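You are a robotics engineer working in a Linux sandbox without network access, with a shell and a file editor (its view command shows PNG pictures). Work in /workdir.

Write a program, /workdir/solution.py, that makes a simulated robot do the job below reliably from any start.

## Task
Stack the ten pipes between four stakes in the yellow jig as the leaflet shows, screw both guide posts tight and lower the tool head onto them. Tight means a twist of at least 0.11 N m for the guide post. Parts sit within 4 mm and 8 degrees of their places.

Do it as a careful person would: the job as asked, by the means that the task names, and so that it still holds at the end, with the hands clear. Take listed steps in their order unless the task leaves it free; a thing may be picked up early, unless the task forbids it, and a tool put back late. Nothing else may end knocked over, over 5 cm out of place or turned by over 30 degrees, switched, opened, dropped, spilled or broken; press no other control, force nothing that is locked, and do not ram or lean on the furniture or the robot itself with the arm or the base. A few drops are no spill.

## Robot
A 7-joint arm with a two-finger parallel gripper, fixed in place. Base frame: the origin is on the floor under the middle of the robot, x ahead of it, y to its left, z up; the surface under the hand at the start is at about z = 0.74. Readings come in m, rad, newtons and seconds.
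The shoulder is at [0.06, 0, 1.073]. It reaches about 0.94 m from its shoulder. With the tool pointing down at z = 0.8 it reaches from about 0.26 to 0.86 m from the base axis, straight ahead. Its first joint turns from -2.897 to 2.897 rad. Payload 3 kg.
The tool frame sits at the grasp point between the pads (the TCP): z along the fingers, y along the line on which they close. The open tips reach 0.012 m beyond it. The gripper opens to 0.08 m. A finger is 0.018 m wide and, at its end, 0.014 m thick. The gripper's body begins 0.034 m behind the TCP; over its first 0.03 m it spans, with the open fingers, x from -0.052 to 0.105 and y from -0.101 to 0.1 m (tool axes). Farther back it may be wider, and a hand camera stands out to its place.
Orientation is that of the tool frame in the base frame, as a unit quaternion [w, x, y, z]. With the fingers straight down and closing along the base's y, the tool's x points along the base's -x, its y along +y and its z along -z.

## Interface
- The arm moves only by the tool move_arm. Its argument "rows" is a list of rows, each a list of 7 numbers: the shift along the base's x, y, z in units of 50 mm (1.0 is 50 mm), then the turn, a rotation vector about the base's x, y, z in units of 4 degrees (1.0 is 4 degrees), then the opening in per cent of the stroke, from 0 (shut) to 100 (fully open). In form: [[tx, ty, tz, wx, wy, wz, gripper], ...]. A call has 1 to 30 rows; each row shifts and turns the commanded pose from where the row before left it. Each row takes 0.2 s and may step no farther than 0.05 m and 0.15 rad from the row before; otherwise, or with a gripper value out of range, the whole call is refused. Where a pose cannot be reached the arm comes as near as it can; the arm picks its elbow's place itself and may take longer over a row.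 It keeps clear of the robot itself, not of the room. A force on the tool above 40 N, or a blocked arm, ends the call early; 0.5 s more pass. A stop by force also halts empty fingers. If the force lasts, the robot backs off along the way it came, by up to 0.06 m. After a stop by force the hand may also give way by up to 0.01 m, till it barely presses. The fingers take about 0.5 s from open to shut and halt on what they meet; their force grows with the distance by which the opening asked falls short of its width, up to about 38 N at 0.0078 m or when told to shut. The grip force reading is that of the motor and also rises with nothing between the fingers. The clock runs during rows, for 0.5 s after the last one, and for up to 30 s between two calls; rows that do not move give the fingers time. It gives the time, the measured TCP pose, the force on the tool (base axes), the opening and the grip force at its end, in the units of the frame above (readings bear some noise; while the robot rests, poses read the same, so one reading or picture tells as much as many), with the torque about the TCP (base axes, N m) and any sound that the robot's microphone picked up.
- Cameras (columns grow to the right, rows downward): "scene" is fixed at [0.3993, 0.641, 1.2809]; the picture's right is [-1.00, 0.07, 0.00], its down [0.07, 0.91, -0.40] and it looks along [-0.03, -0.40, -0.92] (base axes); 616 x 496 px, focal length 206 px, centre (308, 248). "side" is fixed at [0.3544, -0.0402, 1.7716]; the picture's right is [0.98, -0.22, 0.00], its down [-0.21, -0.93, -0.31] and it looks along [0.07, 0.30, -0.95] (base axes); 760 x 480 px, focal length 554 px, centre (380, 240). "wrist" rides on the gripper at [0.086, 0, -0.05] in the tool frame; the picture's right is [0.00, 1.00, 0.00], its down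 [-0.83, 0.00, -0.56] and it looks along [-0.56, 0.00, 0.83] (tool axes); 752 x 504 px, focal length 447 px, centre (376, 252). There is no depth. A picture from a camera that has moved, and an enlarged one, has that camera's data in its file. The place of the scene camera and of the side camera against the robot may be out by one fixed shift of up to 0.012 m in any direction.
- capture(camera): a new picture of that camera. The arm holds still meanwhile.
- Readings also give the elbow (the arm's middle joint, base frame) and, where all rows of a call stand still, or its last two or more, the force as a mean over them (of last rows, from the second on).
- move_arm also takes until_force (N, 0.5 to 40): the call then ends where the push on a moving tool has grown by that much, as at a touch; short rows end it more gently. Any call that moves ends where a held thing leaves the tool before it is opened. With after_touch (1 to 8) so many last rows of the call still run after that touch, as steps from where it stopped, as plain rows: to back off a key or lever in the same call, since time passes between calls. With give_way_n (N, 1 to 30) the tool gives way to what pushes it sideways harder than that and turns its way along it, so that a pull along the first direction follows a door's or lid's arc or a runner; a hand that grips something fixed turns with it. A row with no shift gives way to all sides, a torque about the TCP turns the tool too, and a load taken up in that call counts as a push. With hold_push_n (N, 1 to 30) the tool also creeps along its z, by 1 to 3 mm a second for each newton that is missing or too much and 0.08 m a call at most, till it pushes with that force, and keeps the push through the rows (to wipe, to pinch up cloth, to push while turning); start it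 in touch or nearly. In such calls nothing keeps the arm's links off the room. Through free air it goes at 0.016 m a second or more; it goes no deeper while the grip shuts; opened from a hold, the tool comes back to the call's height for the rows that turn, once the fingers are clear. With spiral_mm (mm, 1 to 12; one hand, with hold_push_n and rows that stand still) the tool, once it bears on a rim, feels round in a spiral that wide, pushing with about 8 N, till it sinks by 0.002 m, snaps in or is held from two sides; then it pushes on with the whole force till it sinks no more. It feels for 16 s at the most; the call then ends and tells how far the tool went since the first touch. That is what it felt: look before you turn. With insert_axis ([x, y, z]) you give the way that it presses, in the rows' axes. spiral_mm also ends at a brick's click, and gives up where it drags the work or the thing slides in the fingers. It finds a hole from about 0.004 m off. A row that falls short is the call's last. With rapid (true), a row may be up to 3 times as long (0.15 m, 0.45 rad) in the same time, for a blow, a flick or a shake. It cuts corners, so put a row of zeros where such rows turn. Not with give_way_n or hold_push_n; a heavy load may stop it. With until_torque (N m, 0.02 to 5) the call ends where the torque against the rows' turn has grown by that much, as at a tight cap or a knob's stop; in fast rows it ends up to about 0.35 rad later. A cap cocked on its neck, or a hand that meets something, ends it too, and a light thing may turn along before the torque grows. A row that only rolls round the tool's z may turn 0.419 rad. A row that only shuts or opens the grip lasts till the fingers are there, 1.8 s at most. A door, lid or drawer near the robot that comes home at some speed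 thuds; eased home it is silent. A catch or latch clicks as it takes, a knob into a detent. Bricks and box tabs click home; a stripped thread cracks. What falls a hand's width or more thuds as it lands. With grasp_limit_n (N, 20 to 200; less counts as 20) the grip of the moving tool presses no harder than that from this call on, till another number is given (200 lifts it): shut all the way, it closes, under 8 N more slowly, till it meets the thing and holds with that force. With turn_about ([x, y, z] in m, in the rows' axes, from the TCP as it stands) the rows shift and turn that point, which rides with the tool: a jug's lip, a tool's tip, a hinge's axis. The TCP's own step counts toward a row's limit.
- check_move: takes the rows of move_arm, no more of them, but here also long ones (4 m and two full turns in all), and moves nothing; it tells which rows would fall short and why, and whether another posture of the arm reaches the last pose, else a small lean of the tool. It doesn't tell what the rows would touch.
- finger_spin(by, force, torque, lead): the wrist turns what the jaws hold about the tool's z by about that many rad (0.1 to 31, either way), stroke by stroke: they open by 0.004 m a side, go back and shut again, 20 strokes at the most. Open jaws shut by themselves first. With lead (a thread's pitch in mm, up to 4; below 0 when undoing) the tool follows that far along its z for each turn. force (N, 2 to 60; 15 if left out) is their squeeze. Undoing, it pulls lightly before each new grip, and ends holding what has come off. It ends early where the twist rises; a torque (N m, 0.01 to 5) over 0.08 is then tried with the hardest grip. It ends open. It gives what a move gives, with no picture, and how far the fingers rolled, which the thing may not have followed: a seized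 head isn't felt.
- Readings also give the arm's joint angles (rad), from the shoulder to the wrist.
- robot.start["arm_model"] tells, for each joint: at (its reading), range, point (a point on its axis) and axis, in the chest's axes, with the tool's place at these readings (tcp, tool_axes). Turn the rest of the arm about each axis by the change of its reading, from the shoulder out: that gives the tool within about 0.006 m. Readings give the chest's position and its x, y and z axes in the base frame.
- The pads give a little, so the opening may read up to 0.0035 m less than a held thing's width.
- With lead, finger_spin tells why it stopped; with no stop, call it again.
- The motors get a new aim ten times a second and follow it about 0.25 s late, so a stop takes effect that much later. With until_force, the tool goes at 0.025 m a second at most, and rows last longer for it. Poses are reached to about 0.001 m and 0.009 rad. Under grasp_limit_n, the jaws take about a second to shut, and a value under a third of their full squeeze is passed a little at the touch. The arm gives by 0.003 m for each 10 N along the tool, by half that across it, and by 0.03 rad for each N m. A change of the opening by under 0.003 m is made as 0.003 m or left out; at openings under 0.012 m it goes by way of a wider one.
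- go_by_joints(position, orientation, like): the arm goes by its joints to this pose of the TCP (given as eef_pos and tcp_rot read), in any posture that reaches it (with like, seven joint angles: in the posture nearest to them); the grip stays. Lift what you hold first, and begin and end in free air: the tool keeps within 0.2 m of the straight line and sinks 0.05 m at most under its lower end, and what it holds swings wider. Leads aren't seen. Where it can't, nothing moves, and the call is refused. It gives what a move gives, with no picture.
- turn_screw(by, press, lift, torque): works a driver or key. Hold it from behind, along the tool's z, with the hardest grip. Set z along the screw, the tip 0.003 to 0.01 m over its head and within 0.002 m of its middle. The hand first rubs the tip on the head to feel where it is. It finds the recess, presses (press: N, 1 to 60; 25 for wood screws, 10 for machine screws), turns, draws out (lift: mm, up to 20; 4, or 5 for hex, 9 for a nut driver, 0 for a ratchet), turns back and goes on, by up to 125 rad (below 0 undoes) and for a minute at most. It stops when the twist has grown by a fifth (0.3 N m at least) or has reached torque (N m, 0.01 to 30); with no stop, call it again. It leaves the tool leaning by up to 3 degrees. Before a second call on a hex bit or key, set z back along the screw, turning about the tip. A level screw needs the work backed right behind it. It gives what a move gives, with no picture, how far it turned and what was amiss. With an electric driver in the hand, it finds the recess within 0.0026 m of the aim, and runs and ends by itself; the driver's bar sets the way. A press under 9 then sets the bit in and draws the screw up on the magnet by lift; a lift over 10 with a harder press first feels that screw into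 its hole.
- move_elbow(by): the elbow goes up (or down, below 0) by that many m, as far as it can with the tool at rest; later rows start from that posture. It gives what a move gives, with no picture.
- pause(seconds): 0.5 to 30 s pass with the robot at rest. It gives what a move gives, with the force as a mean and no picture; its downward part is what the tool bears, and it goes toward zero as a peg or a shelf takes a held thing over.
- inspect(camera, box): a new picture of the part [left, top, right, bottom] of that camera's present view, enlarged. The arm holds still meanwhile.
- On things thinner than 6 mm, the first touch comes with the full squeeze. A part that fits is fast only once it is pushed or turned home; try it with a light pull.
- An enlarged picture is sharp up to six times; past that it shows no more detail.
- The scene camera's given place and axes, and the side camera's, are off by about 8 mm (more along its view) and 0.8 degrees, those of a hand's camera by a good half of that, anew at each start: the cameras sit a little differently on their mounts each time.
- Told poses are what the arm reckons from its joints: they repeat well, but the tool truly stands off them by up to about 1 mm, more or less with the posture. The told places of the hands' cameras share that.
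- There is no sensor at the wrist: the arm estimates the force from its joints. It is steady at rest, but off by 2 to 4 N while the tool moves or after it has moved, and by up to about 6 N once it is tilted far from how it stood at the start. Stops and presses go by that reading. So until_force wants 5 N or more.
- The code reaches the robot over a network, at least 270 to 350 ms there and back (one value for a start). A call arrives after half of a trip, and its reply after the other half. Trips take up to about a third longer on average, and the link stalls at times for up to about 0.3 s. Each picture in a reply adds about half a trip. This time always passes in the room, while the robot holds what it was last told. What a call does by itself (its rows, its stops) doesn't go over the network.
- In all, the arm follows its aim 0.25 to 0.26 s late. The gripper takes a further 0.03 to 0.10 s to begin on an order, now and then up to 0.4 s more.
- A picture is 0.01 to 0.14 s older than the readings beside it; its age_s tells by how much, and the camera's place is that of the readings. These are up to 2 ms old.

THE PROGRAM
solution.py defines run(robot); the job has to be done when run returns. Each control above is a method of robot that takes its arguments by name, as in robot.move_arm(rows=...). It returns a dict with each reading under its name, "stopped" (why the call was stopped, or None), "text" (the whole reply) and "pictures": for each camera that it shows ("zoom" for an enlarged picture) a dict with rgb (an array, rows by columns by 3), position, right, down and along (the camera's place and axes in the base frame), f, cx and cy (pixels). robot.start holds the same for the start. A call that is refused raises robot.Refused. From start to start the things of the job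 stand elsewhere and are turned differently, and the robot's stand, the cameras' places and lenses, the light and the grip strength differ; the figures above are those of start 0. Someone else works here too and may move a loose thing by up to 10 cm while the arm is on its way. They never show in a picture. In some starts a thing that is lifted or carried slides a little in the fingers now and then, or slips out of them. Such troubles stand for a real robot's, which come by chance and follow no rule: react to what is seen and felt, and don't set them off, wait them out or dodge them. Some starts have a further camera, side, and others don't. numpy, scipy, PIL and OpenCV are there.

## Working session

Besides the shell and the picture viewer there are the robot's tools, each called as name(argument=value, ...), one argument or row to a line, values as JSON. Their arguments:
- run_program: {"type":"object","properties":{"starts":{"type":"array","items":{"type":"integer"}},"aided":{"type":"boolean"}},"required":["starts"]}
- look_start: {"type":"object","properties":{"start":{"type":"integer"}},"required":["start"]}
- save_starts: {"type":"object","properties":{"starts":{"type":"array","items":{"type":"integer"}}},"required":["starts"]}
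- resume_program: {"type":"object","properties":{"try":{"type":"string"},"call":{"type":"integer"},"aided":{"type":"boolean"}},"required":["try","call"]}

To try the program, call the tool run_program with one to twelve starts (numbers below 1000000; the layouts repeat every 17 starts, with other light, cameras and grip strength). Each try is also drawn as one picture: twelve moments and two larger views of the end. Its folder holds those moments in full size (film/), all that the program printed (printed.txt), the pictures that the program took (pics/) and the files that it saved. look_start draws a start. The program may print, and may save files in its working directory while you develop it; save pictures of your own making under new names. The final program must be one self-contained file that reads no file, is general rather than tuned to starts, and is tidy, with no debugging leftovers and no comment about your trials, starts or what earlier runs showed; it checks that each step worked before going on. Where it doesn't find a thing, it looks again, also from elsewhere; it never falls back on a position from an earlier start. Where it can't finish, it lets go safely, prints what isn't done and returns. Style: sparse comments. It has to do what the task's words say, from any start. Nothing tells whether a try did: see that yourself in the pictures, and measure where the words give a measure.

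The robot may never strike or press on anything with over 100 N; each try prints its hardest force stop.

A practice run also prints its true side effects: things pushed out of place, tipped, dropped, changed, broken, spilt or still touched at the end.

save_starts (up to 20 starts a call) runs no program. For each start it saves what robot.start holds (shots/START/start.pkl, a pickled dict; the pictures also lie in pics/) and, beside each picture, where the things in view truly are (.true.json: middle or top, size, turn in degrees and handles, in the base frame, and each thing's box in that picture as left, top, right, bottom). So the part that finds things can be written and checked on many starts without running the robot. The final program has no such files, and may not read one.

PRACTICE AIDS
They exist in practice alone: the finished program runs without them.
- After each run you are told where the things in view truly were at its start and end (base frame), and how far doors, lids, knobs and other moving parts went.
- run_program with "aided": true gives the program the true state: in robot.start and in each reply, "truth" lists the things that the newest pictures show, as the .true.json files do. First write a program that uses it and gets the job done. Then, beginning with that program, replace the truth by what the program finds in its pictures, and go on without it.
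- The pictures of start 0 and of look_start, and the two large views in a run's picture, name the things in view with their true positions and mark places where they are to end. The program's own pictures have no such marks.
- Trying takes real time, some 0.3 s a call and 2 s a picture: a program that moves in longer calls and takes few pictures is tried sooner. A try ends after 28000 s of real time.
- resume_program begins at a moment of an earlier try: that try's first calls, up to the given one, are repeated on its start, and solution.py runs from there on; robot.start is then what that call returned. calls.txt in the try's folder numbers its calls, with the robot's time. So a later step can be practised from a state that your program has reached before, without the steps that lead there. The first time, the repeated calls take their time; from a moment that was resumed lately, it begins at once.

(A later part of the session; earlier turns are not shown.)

run_program(
  starts=[8001,8002,8003,8004,8005,8006,8007,8008],
  aided=true,
)

```text
start 8001: the program ran to its end; ended at 9276 s after 2889 calls; force stops 0; side effects: none; picture: runs/055_start8001/film.png
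truly, at the start (base frame, m): short pipe middle [0.204, 0.556, 0.771], turned 45.0 degrees; short pipe middle [0.574, 0.185, 0.771], turned 45.0 degrees; short pipe middle [0.247, 0.603, 0.771], turned 45.0 degrees; short pipe middle [0.616, 0.234, 0.771], turned 45.0 degrees; short pipe middle [0.289, 0.652, 0.771], turned 45.0 degrees; short pipe middle [0.662, 0.279, 0.771], turned 45.0 degrees; short pipe middle [0.337, 0.694, 0.771], turned 45.0 degrees; short pipe middle [0.705, 0.326, 0.771], turned 45.0 degrees; short pipe middle [0.379, 0.742, 0.771], turned 45.0 degrees; short pipe middle [0.757, 0.365, 0.771], turned 45.0 degrees; blue stake middle [0.136, 0.688, 0.783], turned -45.0 degrees; blue stake middle [0.175, 0.727, 0.783], turned -45.0 degrees; blue stake middle [0.214, 0.765, 0.783], turned -45.0 degrees; blue stake middle [0.253, 0.804, 0.783], turned -45.0 degrees; red tool head middle [0.38, 0.361, 0.783], turned -44.0 degrees; guide post middle [0.728, 0.148, 0.854], turned -45.0 degrees
truly, at the end (base frame, m): short pipe middle [0.204, 0.556, 0.771], turned 45.0 degrees; short pipe middle [0.574, 0.185, 0.771], turned 45.0 degrees; short pipe middle [0.247, 0.603, 0.771], turned 45.0 degrees; short pipe middle [0.616, 0.234, 0.771], turned 45.0 degrees; short pipe middle [0.735, 0.043, 0.757], turned -45.0 degrees; short pipe middle [0.662, 0.279, 0.771], turned 45.0 degrees; short pipe middle [0.042, 0.737, 0.757], turned 135.0 degrees; short pipe middle [0.705, 0.326, 0.771], turned 45.0 degrees; short pipe middle [0.288, 0.652, 0.772], turned 45.0 degrees; short pipe middle [0.757, 0.365, 0.771], turned 45.0 degrees; blue stake middle [0.568, 0.436, 0.789], turned -45.0 degrees; blue stake middle [0.451, 0.554, 0.789], turned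 -30.0 degrees; blue stake middle [0.504, 0.373, 0.789], turned -89.0 degrees; blue stake middle [0.345, 0.672, 0.746], turned 142.0 degrees; red tool head middle [0.38, 0.361, 0.783], turned -44.0 degrees; guide post middle [0.728, 0.148, 0.854], turned -45.0 degrees
['DROP stake 0.43', 'NUDGE', 'Stopping: too many steps went wrong.', 'Not done: place pipe (10), place stake (1), place ', '10 pipe 459.0 4 stake 164.4 1 head 210.7 1 post 279.8'] [1.8 0.8 0.9]

start 8002: the program ran to its end; ended at 8175 s after 2899 calls; force stops 0; side effects: none; picture: runs/055_start8002/film.png
truly, at the start (base frame, m): short pipe middle [0.31, 0.52, 0.771], turned 45.0 degrees; short pipe middle [0.68, 0.15, 0.771], turned 45.0 degrees; short pipe middle [0.353, 0.568, 0.771], turned 45.0 degrees; short pipe middle [0.722, 0.199, 0.771], turned 45.0 degrees; short pipe middle [0.395, 0.616, 0.771], turned 45.0 degrees; short pipe middle [0.768, 0.243, 0.771], turned 45.0 degrees; short pipe middle [0.443, 0.659, 0.771], turned 45.0 degrees; short pipe middle [0.811, 0.291, 0.771], turned 45.0 degrees; short pipe middle [0.485, 0.707, 0.771], turned 45.0 degrees; short pipe middle [0.863, 0.33, 0.771], turned 45.0 degrees; blue stake middle [0.242, 0.652, 0.783], turned -45.0 degrees; blue stake middle [0.281, 0.691, 0.783], turned -45.0 degrees; blue stake middle [0.32, 0.73, 0.783], turned -45.0 degrees; blue stake middle [0.359, 0.769, 0.783], turned -45.0 degrees; red tool head middle [0.515, 0.334, 0.783], turned 176.0 degrees; guide post middle [0.834, 0.113, 0.854], turned -45.0 degrees
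truly, at the end (base frame, m): short pipe middle [0.31, 0.52, 0.771], turned 45.0 degrees; short pipe middle [0.68, 0.15, 0.771], turned 45.0 degrees; short pipe middle [0.396, 0.615, 0.771], turned -135.0 degrees; short pipe middle [0.722, 0.199, 0.771], turned 45.0 degrees; short pipe middle [0.151, 0.703, 0.757], turned 135.0 degrees; short pipe middle [0.768, 0.243, 0.771], turned 45.0 degrees; short pipe middle [0.443, 0.659, 0.771], turned 45.0 degrees; short pipe middle [0.811, 0.291, 0.771], turned 45.0 degrees; short pipe middle [0.783, 0.0, 0.757], turned 44.0 degrees; short pipe middle [0.863, 0.33, 0.771], turned 45.0 degrees; blue stake middle [0.674, 0.401, 0.789], turned -60.0 degrees; blue stake middle [0.352, 0.677, 0.746], turned -69.0 degrees; blue stake middle [0.556, 0.519, 0.789], turned -60.0 degrees; blue stake middle [0.61, 0.337, 0.789], turned -45.0 degrees; red tool head middle [0.538, 0.198, 0.783], turned 135.0 degrees; guide post middle [0.834, 0.113, 0.854], turned -45.0 degrees
['LOST stake at [-297.   11.  171.]', 'LOST stake at [-365.   26.  175.]', ": the pipe doesn't go into its place.", 'Stopping: too many steps went wrong.', 'Not done: place pipe (10), place stake (1), place ', '10 pipe 457.0 4 stake 262.2 1 head 281.8 1 post 279.8'] [1.3 0.9 0.8]

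start 8003: the program ran to its end; ended at 799 s after 276 calls; force stops 0; side effects: none; picture: runs/055_start8003/film.png
truly, at the start (base frame, m): short pipe middle [0.204, 0.556, 0.771], turned 45.0 degrees; short pipe middle [0.574, 0.185, 0.771], turned 45.0 degrees; short pipe middle [0.247, 0.603, 0.771], turned 45.0 degrees; short pipe middle [0.616, 0.234, 0.771], turned 45.0 degrees; short pipe middle [0.289, 0.652, 0.771], turned 45.0 degrees; short pipe middle [0.662, 0.279, 0.771], turned 45.0 degrees; short pipe middle [0.337, 0.694, 0.771], turned 45.0 degrees; short pipe middle [0.705, 0.326, 0.771], turned 45.0 degrees; short pipe middle [0.38, 0.742, 0.771], turned 45.0 degrees; short pipe middle [0.757, 0.365, 0.771], turned 45.0 degrees; blue stake middle [0.136, 0.688, 0.783], turned -45.0 degrees; blue stake middle [0.175, 0.727, 0.783], turned -45.0 degrees; blue stake middle [0.214, 0.765, 0.783], turned -45.0 degrees; blue stake middle [0.253, 0.804, 0.783], turned -45.0 degrees; red tool head middle [0.384, 0.321, 0.783], turned -47.0 degrees; guide post middle [0.728, 0.148, 0.854], turned -45.0 degrees
truly, at the end (base frame, m): short pipe middle [0.517, 0.42, 0.79], turned -45.0 degrees; short pipe middle [0.49, 0.448, 0.79], turned -45.0 degrees; short pipe middle [0.464, 0.477, 0.79], turned -45.0 degrees; short pipe middle [0.436, 0.504, 0.791], turned -45.0 degrees; short pipe middle [0.504, 0.434, 0.818], turned -45.0 degrees; short pipe middle [0.477, 0.462, 0.818], turned -45.0 degrees; short pipe middle [0.45, 0.49, 0.818], turned -45.0 degrees; short pipe middle [0.49, 0.449, 0.845], turned -45.0 degrees; short pipe middle [0.464, 0.477, 0.845], turned -45.0 degrees; short pipe middle [0.478, 0.463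, 0.872], turned -45.0 degrees; blue stake middle [0.568, 0.436, 0.789], turned -59.0 degrees; blue stake middle [0.45, 0.553, 0.789], turned -30.0 degrees; blue stake middle [-0.024, 0.816, 0.746], turned -6.0 degrees; blue stake middle [0.504, 0.373, 0.789], turned -60.0 degrees; red tool head middle [0.384, 0.321, 0.783], turned -47.0 degrees; guide post middle [0.728, 0.148, 0.854], turned -45.0 degrees
['DROP stake 0.08', 'Stopping: no stake can be brought to its place.', 'Not done: place stake (1), place tool head (1), pl', '10 pipe 1.9 4 stake 526.2 1 head 231.0 1 post 279.8'] [2.  0.4 0.5]

start 8004: the program ran to its end; ended at 1096 s after 403 calls; force stops 0; side effects: none; picture: runs/055_start8004/film.png
truly, at the start (base frame, m): short pipe middle [0.274, 0.485, 0.771], turned 45.0 degrees; short pipe middle [0.645, 0.114, 0.771], turned 45.0 degrees; short pipe middle [0.318, 0.532, 0.771], turned 45.0 degrees; short pipe middle [0.686, 0.163, 0.771], turned 45.0 degrees; short pipe middle [0.36, 0.581, 0.771], turned 45.0 degrees; short pipe middle [0.732, 0.208, 0.771], turned 45.0 degrees; short pipe middle [0.407, 0.624, 0.771], turned 45.0 degrees; short pipe middle [0.775, 0.256, 0.771], turned 45.0 degrees; short pipe middle [0.45, 0.671, 0.771], turned 45.0 degrees; short pipe middle [0.827, 0.294, 0.771], turned 45.0 degrees; blue stake middle [0.207, 0.617, 0.783], turned -45.0 degrees; blue stake middle [0.246, 0.656, 0.783], turned -45.0 degrees; blue stake middle [0.285, 0.695, 0.783], turned -45.0 degrees; blue stake middle [0.324, 0.734, 0.783], turned -45.0 degrees; red tool head middle [0.459, 0.273, 0.783], turned -51.0 degrees; guide post middle [0.799, 0.078, 0.854], turned -45.0 degrees
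truly, at the end (base frame, m): short pipe middle [0.588, 0.351, 0.791], turned -45.0 degrees; short pipe middle [0.561, 0.378, 0.79], turned -45.0 degrees; short pipe middle [0.533, 0.405, 0.79], turned -45.0 degrees; short pipe middle [0.506, 0.432, 0.791], turned -45.0 degrees; short pipe middle [0.575, 0.364, 0.818], turned -45.0 degrees; short pipe middle [0.548, 0.392, 0.818], turned -45.0 degrees; short pipe middle [0.521, 0.42, 0.818], turned -45.0 degrees; short pipe middle [0.561, 0.378, 0.845], turned -45.0 degrees; short pipe middle [0.548, 0.392, 0.872], turned -45.0 degrees; short pipe middle [0.534, 0.406, 0.845], turned -45.0 degrees; blue stake middle [0.639, 0.366, 0.789], turned -60.0 degrees; blue stake middle [0.521, 0.483, 0.789], turned -45.0 degrees; blue stake middle [0.575, 0.302, 0.789], turned 30.0 degrees; blue stake middle [0.458, 0.419, 0.789], turned -30.0 degrees; red tool head middle [0.548, 0.393, 0.94], turned -45.0 degrees; guide post middle [0.46, 0.48, 0.862], turned 0.0 degrees
['DROP stake 0.39', 'LOST guide post at [-124.   -0.  274.]', 'Done: the stack is built, the posts are tight, the', '10 pipe 2.2 4 stake 0.8 1 head 0.3 1 post 0.5'] [2.6 2.  1.9]

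start 8005: the program ran to its end; ended at 1060 s after 392 calls; force stops 0; side effects: none; picture: runs/055_start8005/film.png
truly, at the start (base frame, m): short pipe middle [0.168, 0.52, 0.771], turned 45.0 degrees; short pipe middle [0.539, 0.15, 0.771], turned 45.0 degrees; short pipe middle [0.212, 0.568, 0.771], turned 45.0 degrees; short pipe middle [0.58, 0.199, 0.771], turned 45.0 degrees; short pipe middle [0.254, 0.616, 0.771], turned 45.0 degrees; short pipe middle [0.626, 0.243, 0.771], turned 45.0 degrees; short pipe middle [0.301, 0.659, 0.771], turned 45.0 degrees; short pipe middle [0.669, 0.291, 0.771], turned 45.0 degrees; short pipe middle [0.344, 0.707, 0.771], turned 45.0 degrees; short pipe middle [0.721, 0.329, 0.771], turned 45.0 degrees; blue stake middle [0.101, 0.652, 0.783], turned -45.0 degrees; blue stake middle [0.14, 0.691, 0.783], turned -45.0 degrees; blue stake middle [0.179, 0.73, 0.783], turned -45.0 degrees; blue stake middle [0.218, 0.769, 0.783], turned -45.0 degrees; red tool head middle [0.354, 0.284, 0.783], turned -48.0 degrees; guide post middle [0.693, 0.113, 0.854], turned -45.0 degrees
truly, at the end (base frame, m): short pipe middle [0.483, 0.386, 0.79], turned -45.0 degrees; short pipe middle [0.457, 0.415, 0.791], turned -45.0 degrees; short pipe middle [0.427, 0.44, 0.791], turned -45.0 degrees; short pipe middle [0.4, 0.468, 0.79], turned -45.0 degrees; short pipe middle [0.469, 0.4, 0.818], turned -45.0 degrees; short pipe middle [0.442, 0.428, 0.818], turned -45.0 degrees; short pipe middle [0.415, 0.456, 0.818], turned -45.0 degrees; short pipe middle [0.456, 0.414, 0.845], turned -45.0 degrees; short pipe middle [0.428, 0.442, 0.845], turned -45.0 degrees; short pipe middle [0.442, 0.428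, 0.872], turned -45.0 degrees; blue stake middle [0.532, 0.401, 0.789], turned -81.0 degrees; blue stake middle [0.415, 0.518, 0.789], turned -30.0 degrees; blue stake middle [0.469, 0.337, 0.789], turned -45.0 degrees; blue stake middle [0.352, 0.454, 0.789], turned -45.0 degrees; red tool head middle [0.442, 0.428, 0.94], turned -45.0 degrees; guide post middle [0.354, 0.515, 0.862], turned 1.0 degrees
['DROP stake 0.61', 'Done: the stack is built, the posts are tight, the', '10 pipe 2.1 4 stake 0.8 1 head 0.3 1 post 0.5'] [1.9 1.  1.4]

start 8006: the program ran to its end; ended at 10101 s after 2848 calls; force stops 0; side effects: none; picture: runs/055_start8006/film.png
truly, at the start (base frame, m): short pipe middle [0.204, 0.485, 0.771], turned 45.0 degrees; short pipe middle [0.574, 0.114, 0.771], turned 45.0 degrees; short pipe middle [0.247, 0.532, 0.771], turned 45.0 degrees; short pipe middle [0.616, 0.163, 0.771], turned 45.0 degrees; short pipe middle [0.289, 0.581, 0.771], turned 45.0 degrees; short pipe middle [0.662, 0.208, 0.771], turned 45.0 degrees; short pipe middle [0.337, 0.624, 0.771], turned 45.0 degrees; short pipe middle [0.705, 0.255, 0.771], turned 45.0 degrees; short pipe middle [0.379, 0.671, 0.771], turned 45.0 degrees; short pipe middle [0.757, 0.294, 0.771], turned 45.0 degrees; blue stake middle [0.136, 0.617, 0.783], turned -45.0 degrees; blue stake middle [0.175, 0.656, 0.783], turned -45.0 degrees; blue stake middle [0.214, 0.695, 0.783], turned -45.0 degrees; blue stake middle [0.253, 0.734, 0.783], turned -45.0 degrees; red tool head middle [0.404, 0.312, 0.783], turned 144.0 degrees; guide post middle [0.728, 0.078, 0.854], turned -45.0 degrees
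truly, at the end (base frame, m): short pipe middle [0.204, 0.485, 0.771], turned 45.0 degrees; short pipe middle [0.574, 0.114, 0.771], turned 45.0 degrees; short pipe middle [0.247, 0.532, 0.771], turned 45.0 degrees; short pipe middle [0.616, 0.163, 0.771], turned 45.0 degrees; short pipe middle [0.338, 0.318, 0.757], turned 46.0 degrees; short pipe middle [0.662, 0.208, 0.771], turned 45.0 degrees; short pipe middle [0.735, -0.029, 0.757], turned -45.0 degrees; short pipe middle [0.705, 0.255, 0.771], turned 45.0 degrees; short pipe middle [0.38, 0.671, 0.771], turned 45.0 degrees; short pipe middle [0.757, 0.294, 0.771], turned 45.0 degrees; blue stake middle [0.392, 0.555, 0.746], turned -48.0 degrees; blue stake middle [0.568, 0.366, 0.789], turned -60.0 degrees; blue stake middle [0.45, 0.483, 0.789], turned -45.0 degrees; blue stake middle [0.504, 0.302, 0.789], turned -62.0 degrees; red tool head middle [0.101, 0.721, 0.783], turned -135.0 degrees; guide post middle [0.728, 0.078, 0.854], turned -45.0 degrees
['DROP stake 0.62', 'LOST stake at [ 55. -22. 186.]', 'NUDGE', 'NUDGE', 'NUDGE', 'NUDGE', 'Stopping: too many steps went wrong.', 'Not done: place pipe (10), place stake (1), place ', '10 pipe 439.4 4 stake 101.9 1 head 523.3 1 post 279.8'] [2.8 2.2 1.5]

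start 8007: the program ran to its end; ended at 1289 s after 279 calls; force stops 0; side effects: none; picture: runs/055_start8007/film.png
truly, at the start (base frame, m): short pipe middle [0.204, 0.414, 0.771], turned 45.0 degrees; short pipe middle [0.574, 0.044, 0.771], turned 45.0 degrees; short pipe middle [0.247, 0.462, 0.771], turned 45.0 degrees; short pipe middle [0.616, 0.093, 0.771], turned 45.0 degrees; short pipe middle [0.289, 0.51, 0.771], turned 45.0 degrees; short pipe middle [0.662, 0.137, 0.771], turned 45.0 degrees; short pipe middle [0.337, 0.553, 0.771], turned 45.0 degrees; short pipe middle [0.705, 0.185, 0.771], turned 45.0 degrees; short pipe middle [0.379, 0.601, 0.771], turned 45.0 degrees; short pipe middle [0.757, 0.223, 0.771], turned 45.0 degrees; blue stake middle [0.136, 0.546, 0.783], turned -45.0 degrees; blue stake middle [0.175, 0.585, 0.783], turned -45.0 degrees; blue stake middle [0.214, 0.624, 0.783], turned -45.0 degrees; blue stake middle [0.253, 0.663, 0.783], turned -45.0 degrees; red tool head middle [0.371, 0.219, 0.783], turned -44.0 degrees; guide post middle [0.728, 0.007, 0.854], turned -45.0 degrees
truly, at the end (base frame, m): short pipe middle [0.517, 0.279, 0.79], turned -45.0 degrees; short pipe middle [0.491, 0.307, 0.79], turned -45.0 degrees; short pipe middle [0.464, 0.335, 0.79], turned -45.0 degrees; short pipe middle [0.435, 0.361, 0.791], turned -45.0 degrees; short pipe middle [0.504, 0.294, 0.818], turned -45.0 degrees; short pipe middle [0.478, 0.322, 0.818], turned -45.0 degrees; short pipe middle [0.45, 0.349, 0.818], turned -45.0 degrees; short pipe middle [0.491, 0.307, 0.845], turned -45.0 degrees; short pipe middle [0.463, 0.335, 0.845], turned -45.0 degrees; short pipe middle [0.477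, 0.321, 0.873], turned -45.0 degrees; blue stake middle [0.568, 0.295, 0.789], turned -60.0 degrees; blue stake middle [0.451, 0.412, 0.789], turned -45.0 degrees; blue stake middle [0.411, 0.388, 0.758], turned -177.0 degrees; blue stake middle [0.504, 0.231, 0.789], turned -90.0 degrees; red tool head middle [0.371, 0.219, 0.783], turned -44.0 degrees; guide post middle [0.728, 0.007, 0.854], turned -45.0 degrees
['DROP stake 0.57', 'Stopping: no stake can be brought to its place.', 'Not done: place stake (1), place tool head (1), pl', '10 pipe 2.2 4 stake 55.4 1 head 215.5 1 post 279.8'] [1.4 1.  0.9]

start 8008: the program ran to its end; ended at 1043 s after 392 calls; force stops 0; side effects: none; picture: runs/055_start8008/film.png
truly, at the start (base frame, m): short pipe middle [0.274, 0.485, 0.771], turned 45.0 degrees; short pipe middle [0.645, 0.114, 0.771], turned 45.0 degrees; short pipe middle [0.318, 0.532, 0.771], turned 45.0 degrees; short pipe middle [0.686, 0.163, 0.771], turned 45.0 degrees; short pipe middle [0.36, 0.581, 0.771], turned 45.0 degrees; short pipe middle [0.732, 0.208, 0.771], turned 45.0 degrees; short pipe middle [0.407, 0.624, 0.771], turned 45.0 degrees; short pipe middle [0.775, 0.256, 0.771], turned 45.0 degrees; short pipe middle [0.45, 0.671, 0.771], turned 45.0 degrees; short pipe middle [0.827, 0.294, 0.771], turned 45.0 degrees; blue stake middle [0.207, 0.617, 0.783], turned -45.0 degrees; blue stake middle [0.246, 0.656, 0.783], turned -45.0 degrees; blue stake middle [0.285, 0.695, 0.783], turned -45.0 degrees; blue stake middle [0.324, 0.734, 0.783], turned -45.0 degrees; red tool head middle [0.455, 0.294, 0.783], turned -49.0 degrees; guide post middle [0.799, 0.078, 0.854], turned -45.0 degrees
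truly, at the end (base frame, m): short pipe middle [0.589, 0.351, 0.79], turned -45.0 degrees; short pipe middle [0.561, 0.378, 0.79], turned -45.0 degrees; short pipe middle [0.533, 0.405, 0.79], turned -45.0 degrees; short pipe middle [0.507, 0.434, 0.79], turned -45.0 degrees; short pipe middle [0.575, 0.365, 0.818], turned -45.0 degrees; short pipe middle [0.548, 0.392, 0.818], turned -45.0 degrees; short pipe middle [0.52, 0.42, 0.818], turned -45.0 degrees; short pipe middle [0.562, 0.378, 0.845], turned -45.0 degrees; short pipe middle [0.535, 0.406, 0.845], turned -45.0 degrees; short pipe middle [0.548, 0.392, 0.873], turned -45.0 degrees; blue stake middle [0.639, 0.366, 0.789], turned -60.0 degrees; blue stake middle [0.521, 0.483, 0.789], turned -44.0 degrees; blue stake middle [0.575, 0.302, 0.789], turned 56.0 degrees; blue stake middle [0.458, 0.419, 0.789], turned -29.0 degrees; red tool head middle [0.548, 0.392, 0.94], turned -45.0 degrees; guide post middle [0.46, 0.48, 0.862], turned 0.0 degrees
['DROP stake 0.56', 'Done: the stack is built, the posts are tight, the', '10 pipe 1.9 4 stake 0.8 1 head 0.7 1 post 0.5'] [1.7 0.9 1.9]
```

```bash
cd /workdir && pkill -f t_mc; cp /tmp/solution_048.py solution.py && cmp solution.py runs/048_start601/solution.py && echo same_as_048; python -m py_compile solution.py && wc -l solution.py; grep -n "open(\|pickle\|truth\|_STATE\|getcwd" solution.py | head; tail -5 solution.py
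```

```text
same_as_048
1628 solution.py
    except Exception as error:
        print(f"Stopping: {error}.")
    job.withdraw()
    left = job.left_to_do()
    print("Not done: " + ", ".join(left) if left else "Done: the stack is built, the posts are tight, the head is on.")
```

run_program(
  starts=[801],
)

```text
start 801: the program ran to its end; ended at 913 s after 347 calls; force stops 0; side effects: none; picture: runs/056_start801/film.png
truly, at the start (base frame, m): short pipe middle [0.133, 0.485, 0.771], turned 45.0 degrees; short pipe middle [0.504, 0.114, 0.771], turned 45.0 degrees; short pipe middle [0.176, 0.532, 0.771], turned 45.0 degrees; short pipe middle [0.545, 0.163, 0.771], turned 45.0 degrees; short pipe middle [0.218, 0.581, 0.771], turned 45.0 degrees; short pipe middle [0.591, 0.208, 0.771], turned 45.0 degrees; short pipe middle [0.266, 0.624, 0.771], turned 45.0 degrees; short pipe middle [0.634, 0.256, 0.771], turned 45.0 degrees; short pipe middle [0.309, 0.671, 0.771], turned 45.0 degrees; short pipe middle [0.686, 0.294, 0.771], turned 45.0 degrees; blue stake middle [0.066, 0.617, 0.783], turned -45.0 degrees; blue stake middle [0.104, 0.656, 0.783], turned -45.0 degrees; blue stake middle [0.143, 0.695, 0.783], turned -45.0 degrees; blue stake middle [0.182, 0.734, 0.783], turned -45.0 degrees; red tool head middle [0.276, 0.296, 0.783], turned -50.0 degrees; guide post middle [0.658, 0.078, 0.854], turned -45.0 degrees
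truly, at the end (base frame, m): short pipe middle [0.448, 0.351, 0.791], turned -45.0 degrees; short pipe middle [0.421, 0.379, 0.791], turned -45.0 degrees; short pipe middle [0.393, 0.407, 0.791], turned -45.0 degrees; short pipe middle [0.365, 0.433, 0.79], turned -45.0 degrees; short pipe middle [0.435, 0.366, 0.818], turned -45.0 degrees; short pipe middle [0.406, 0.392, 0.818], turned -45.0 degrees; short pipe middle [0.379, 0.42, 0.818], turned -45.0 degrees; short pipe middle [0.421, 0.379, 0.845], turned -45.0 degrees; short pipe middle [0.393, 0.406, 0.845], turned -45.0 degrees; short pipe middle [0.406, 0.392, 0.873], turned -45.0 degrees; blue stake middle [0.497, 0.366, 0.789], turned -45.0 degrees; blue stake middle [0.38, 0.483, 0.789], turned -30.0 degrees; blue stake middle [0.434, 0.302, 0.789], turned -44.0 degrees; blue stake middle [0.316, 0.419, 0.789], turned -60.0 degrees; red tool head middle [0.406, 0.392, 0.94], turned -45.0 degrees; guide post middle [0.319, 0.48, 0.862], turned 15.0 degrees
Done: the stack is built, the posts are tight, the head is on.
```

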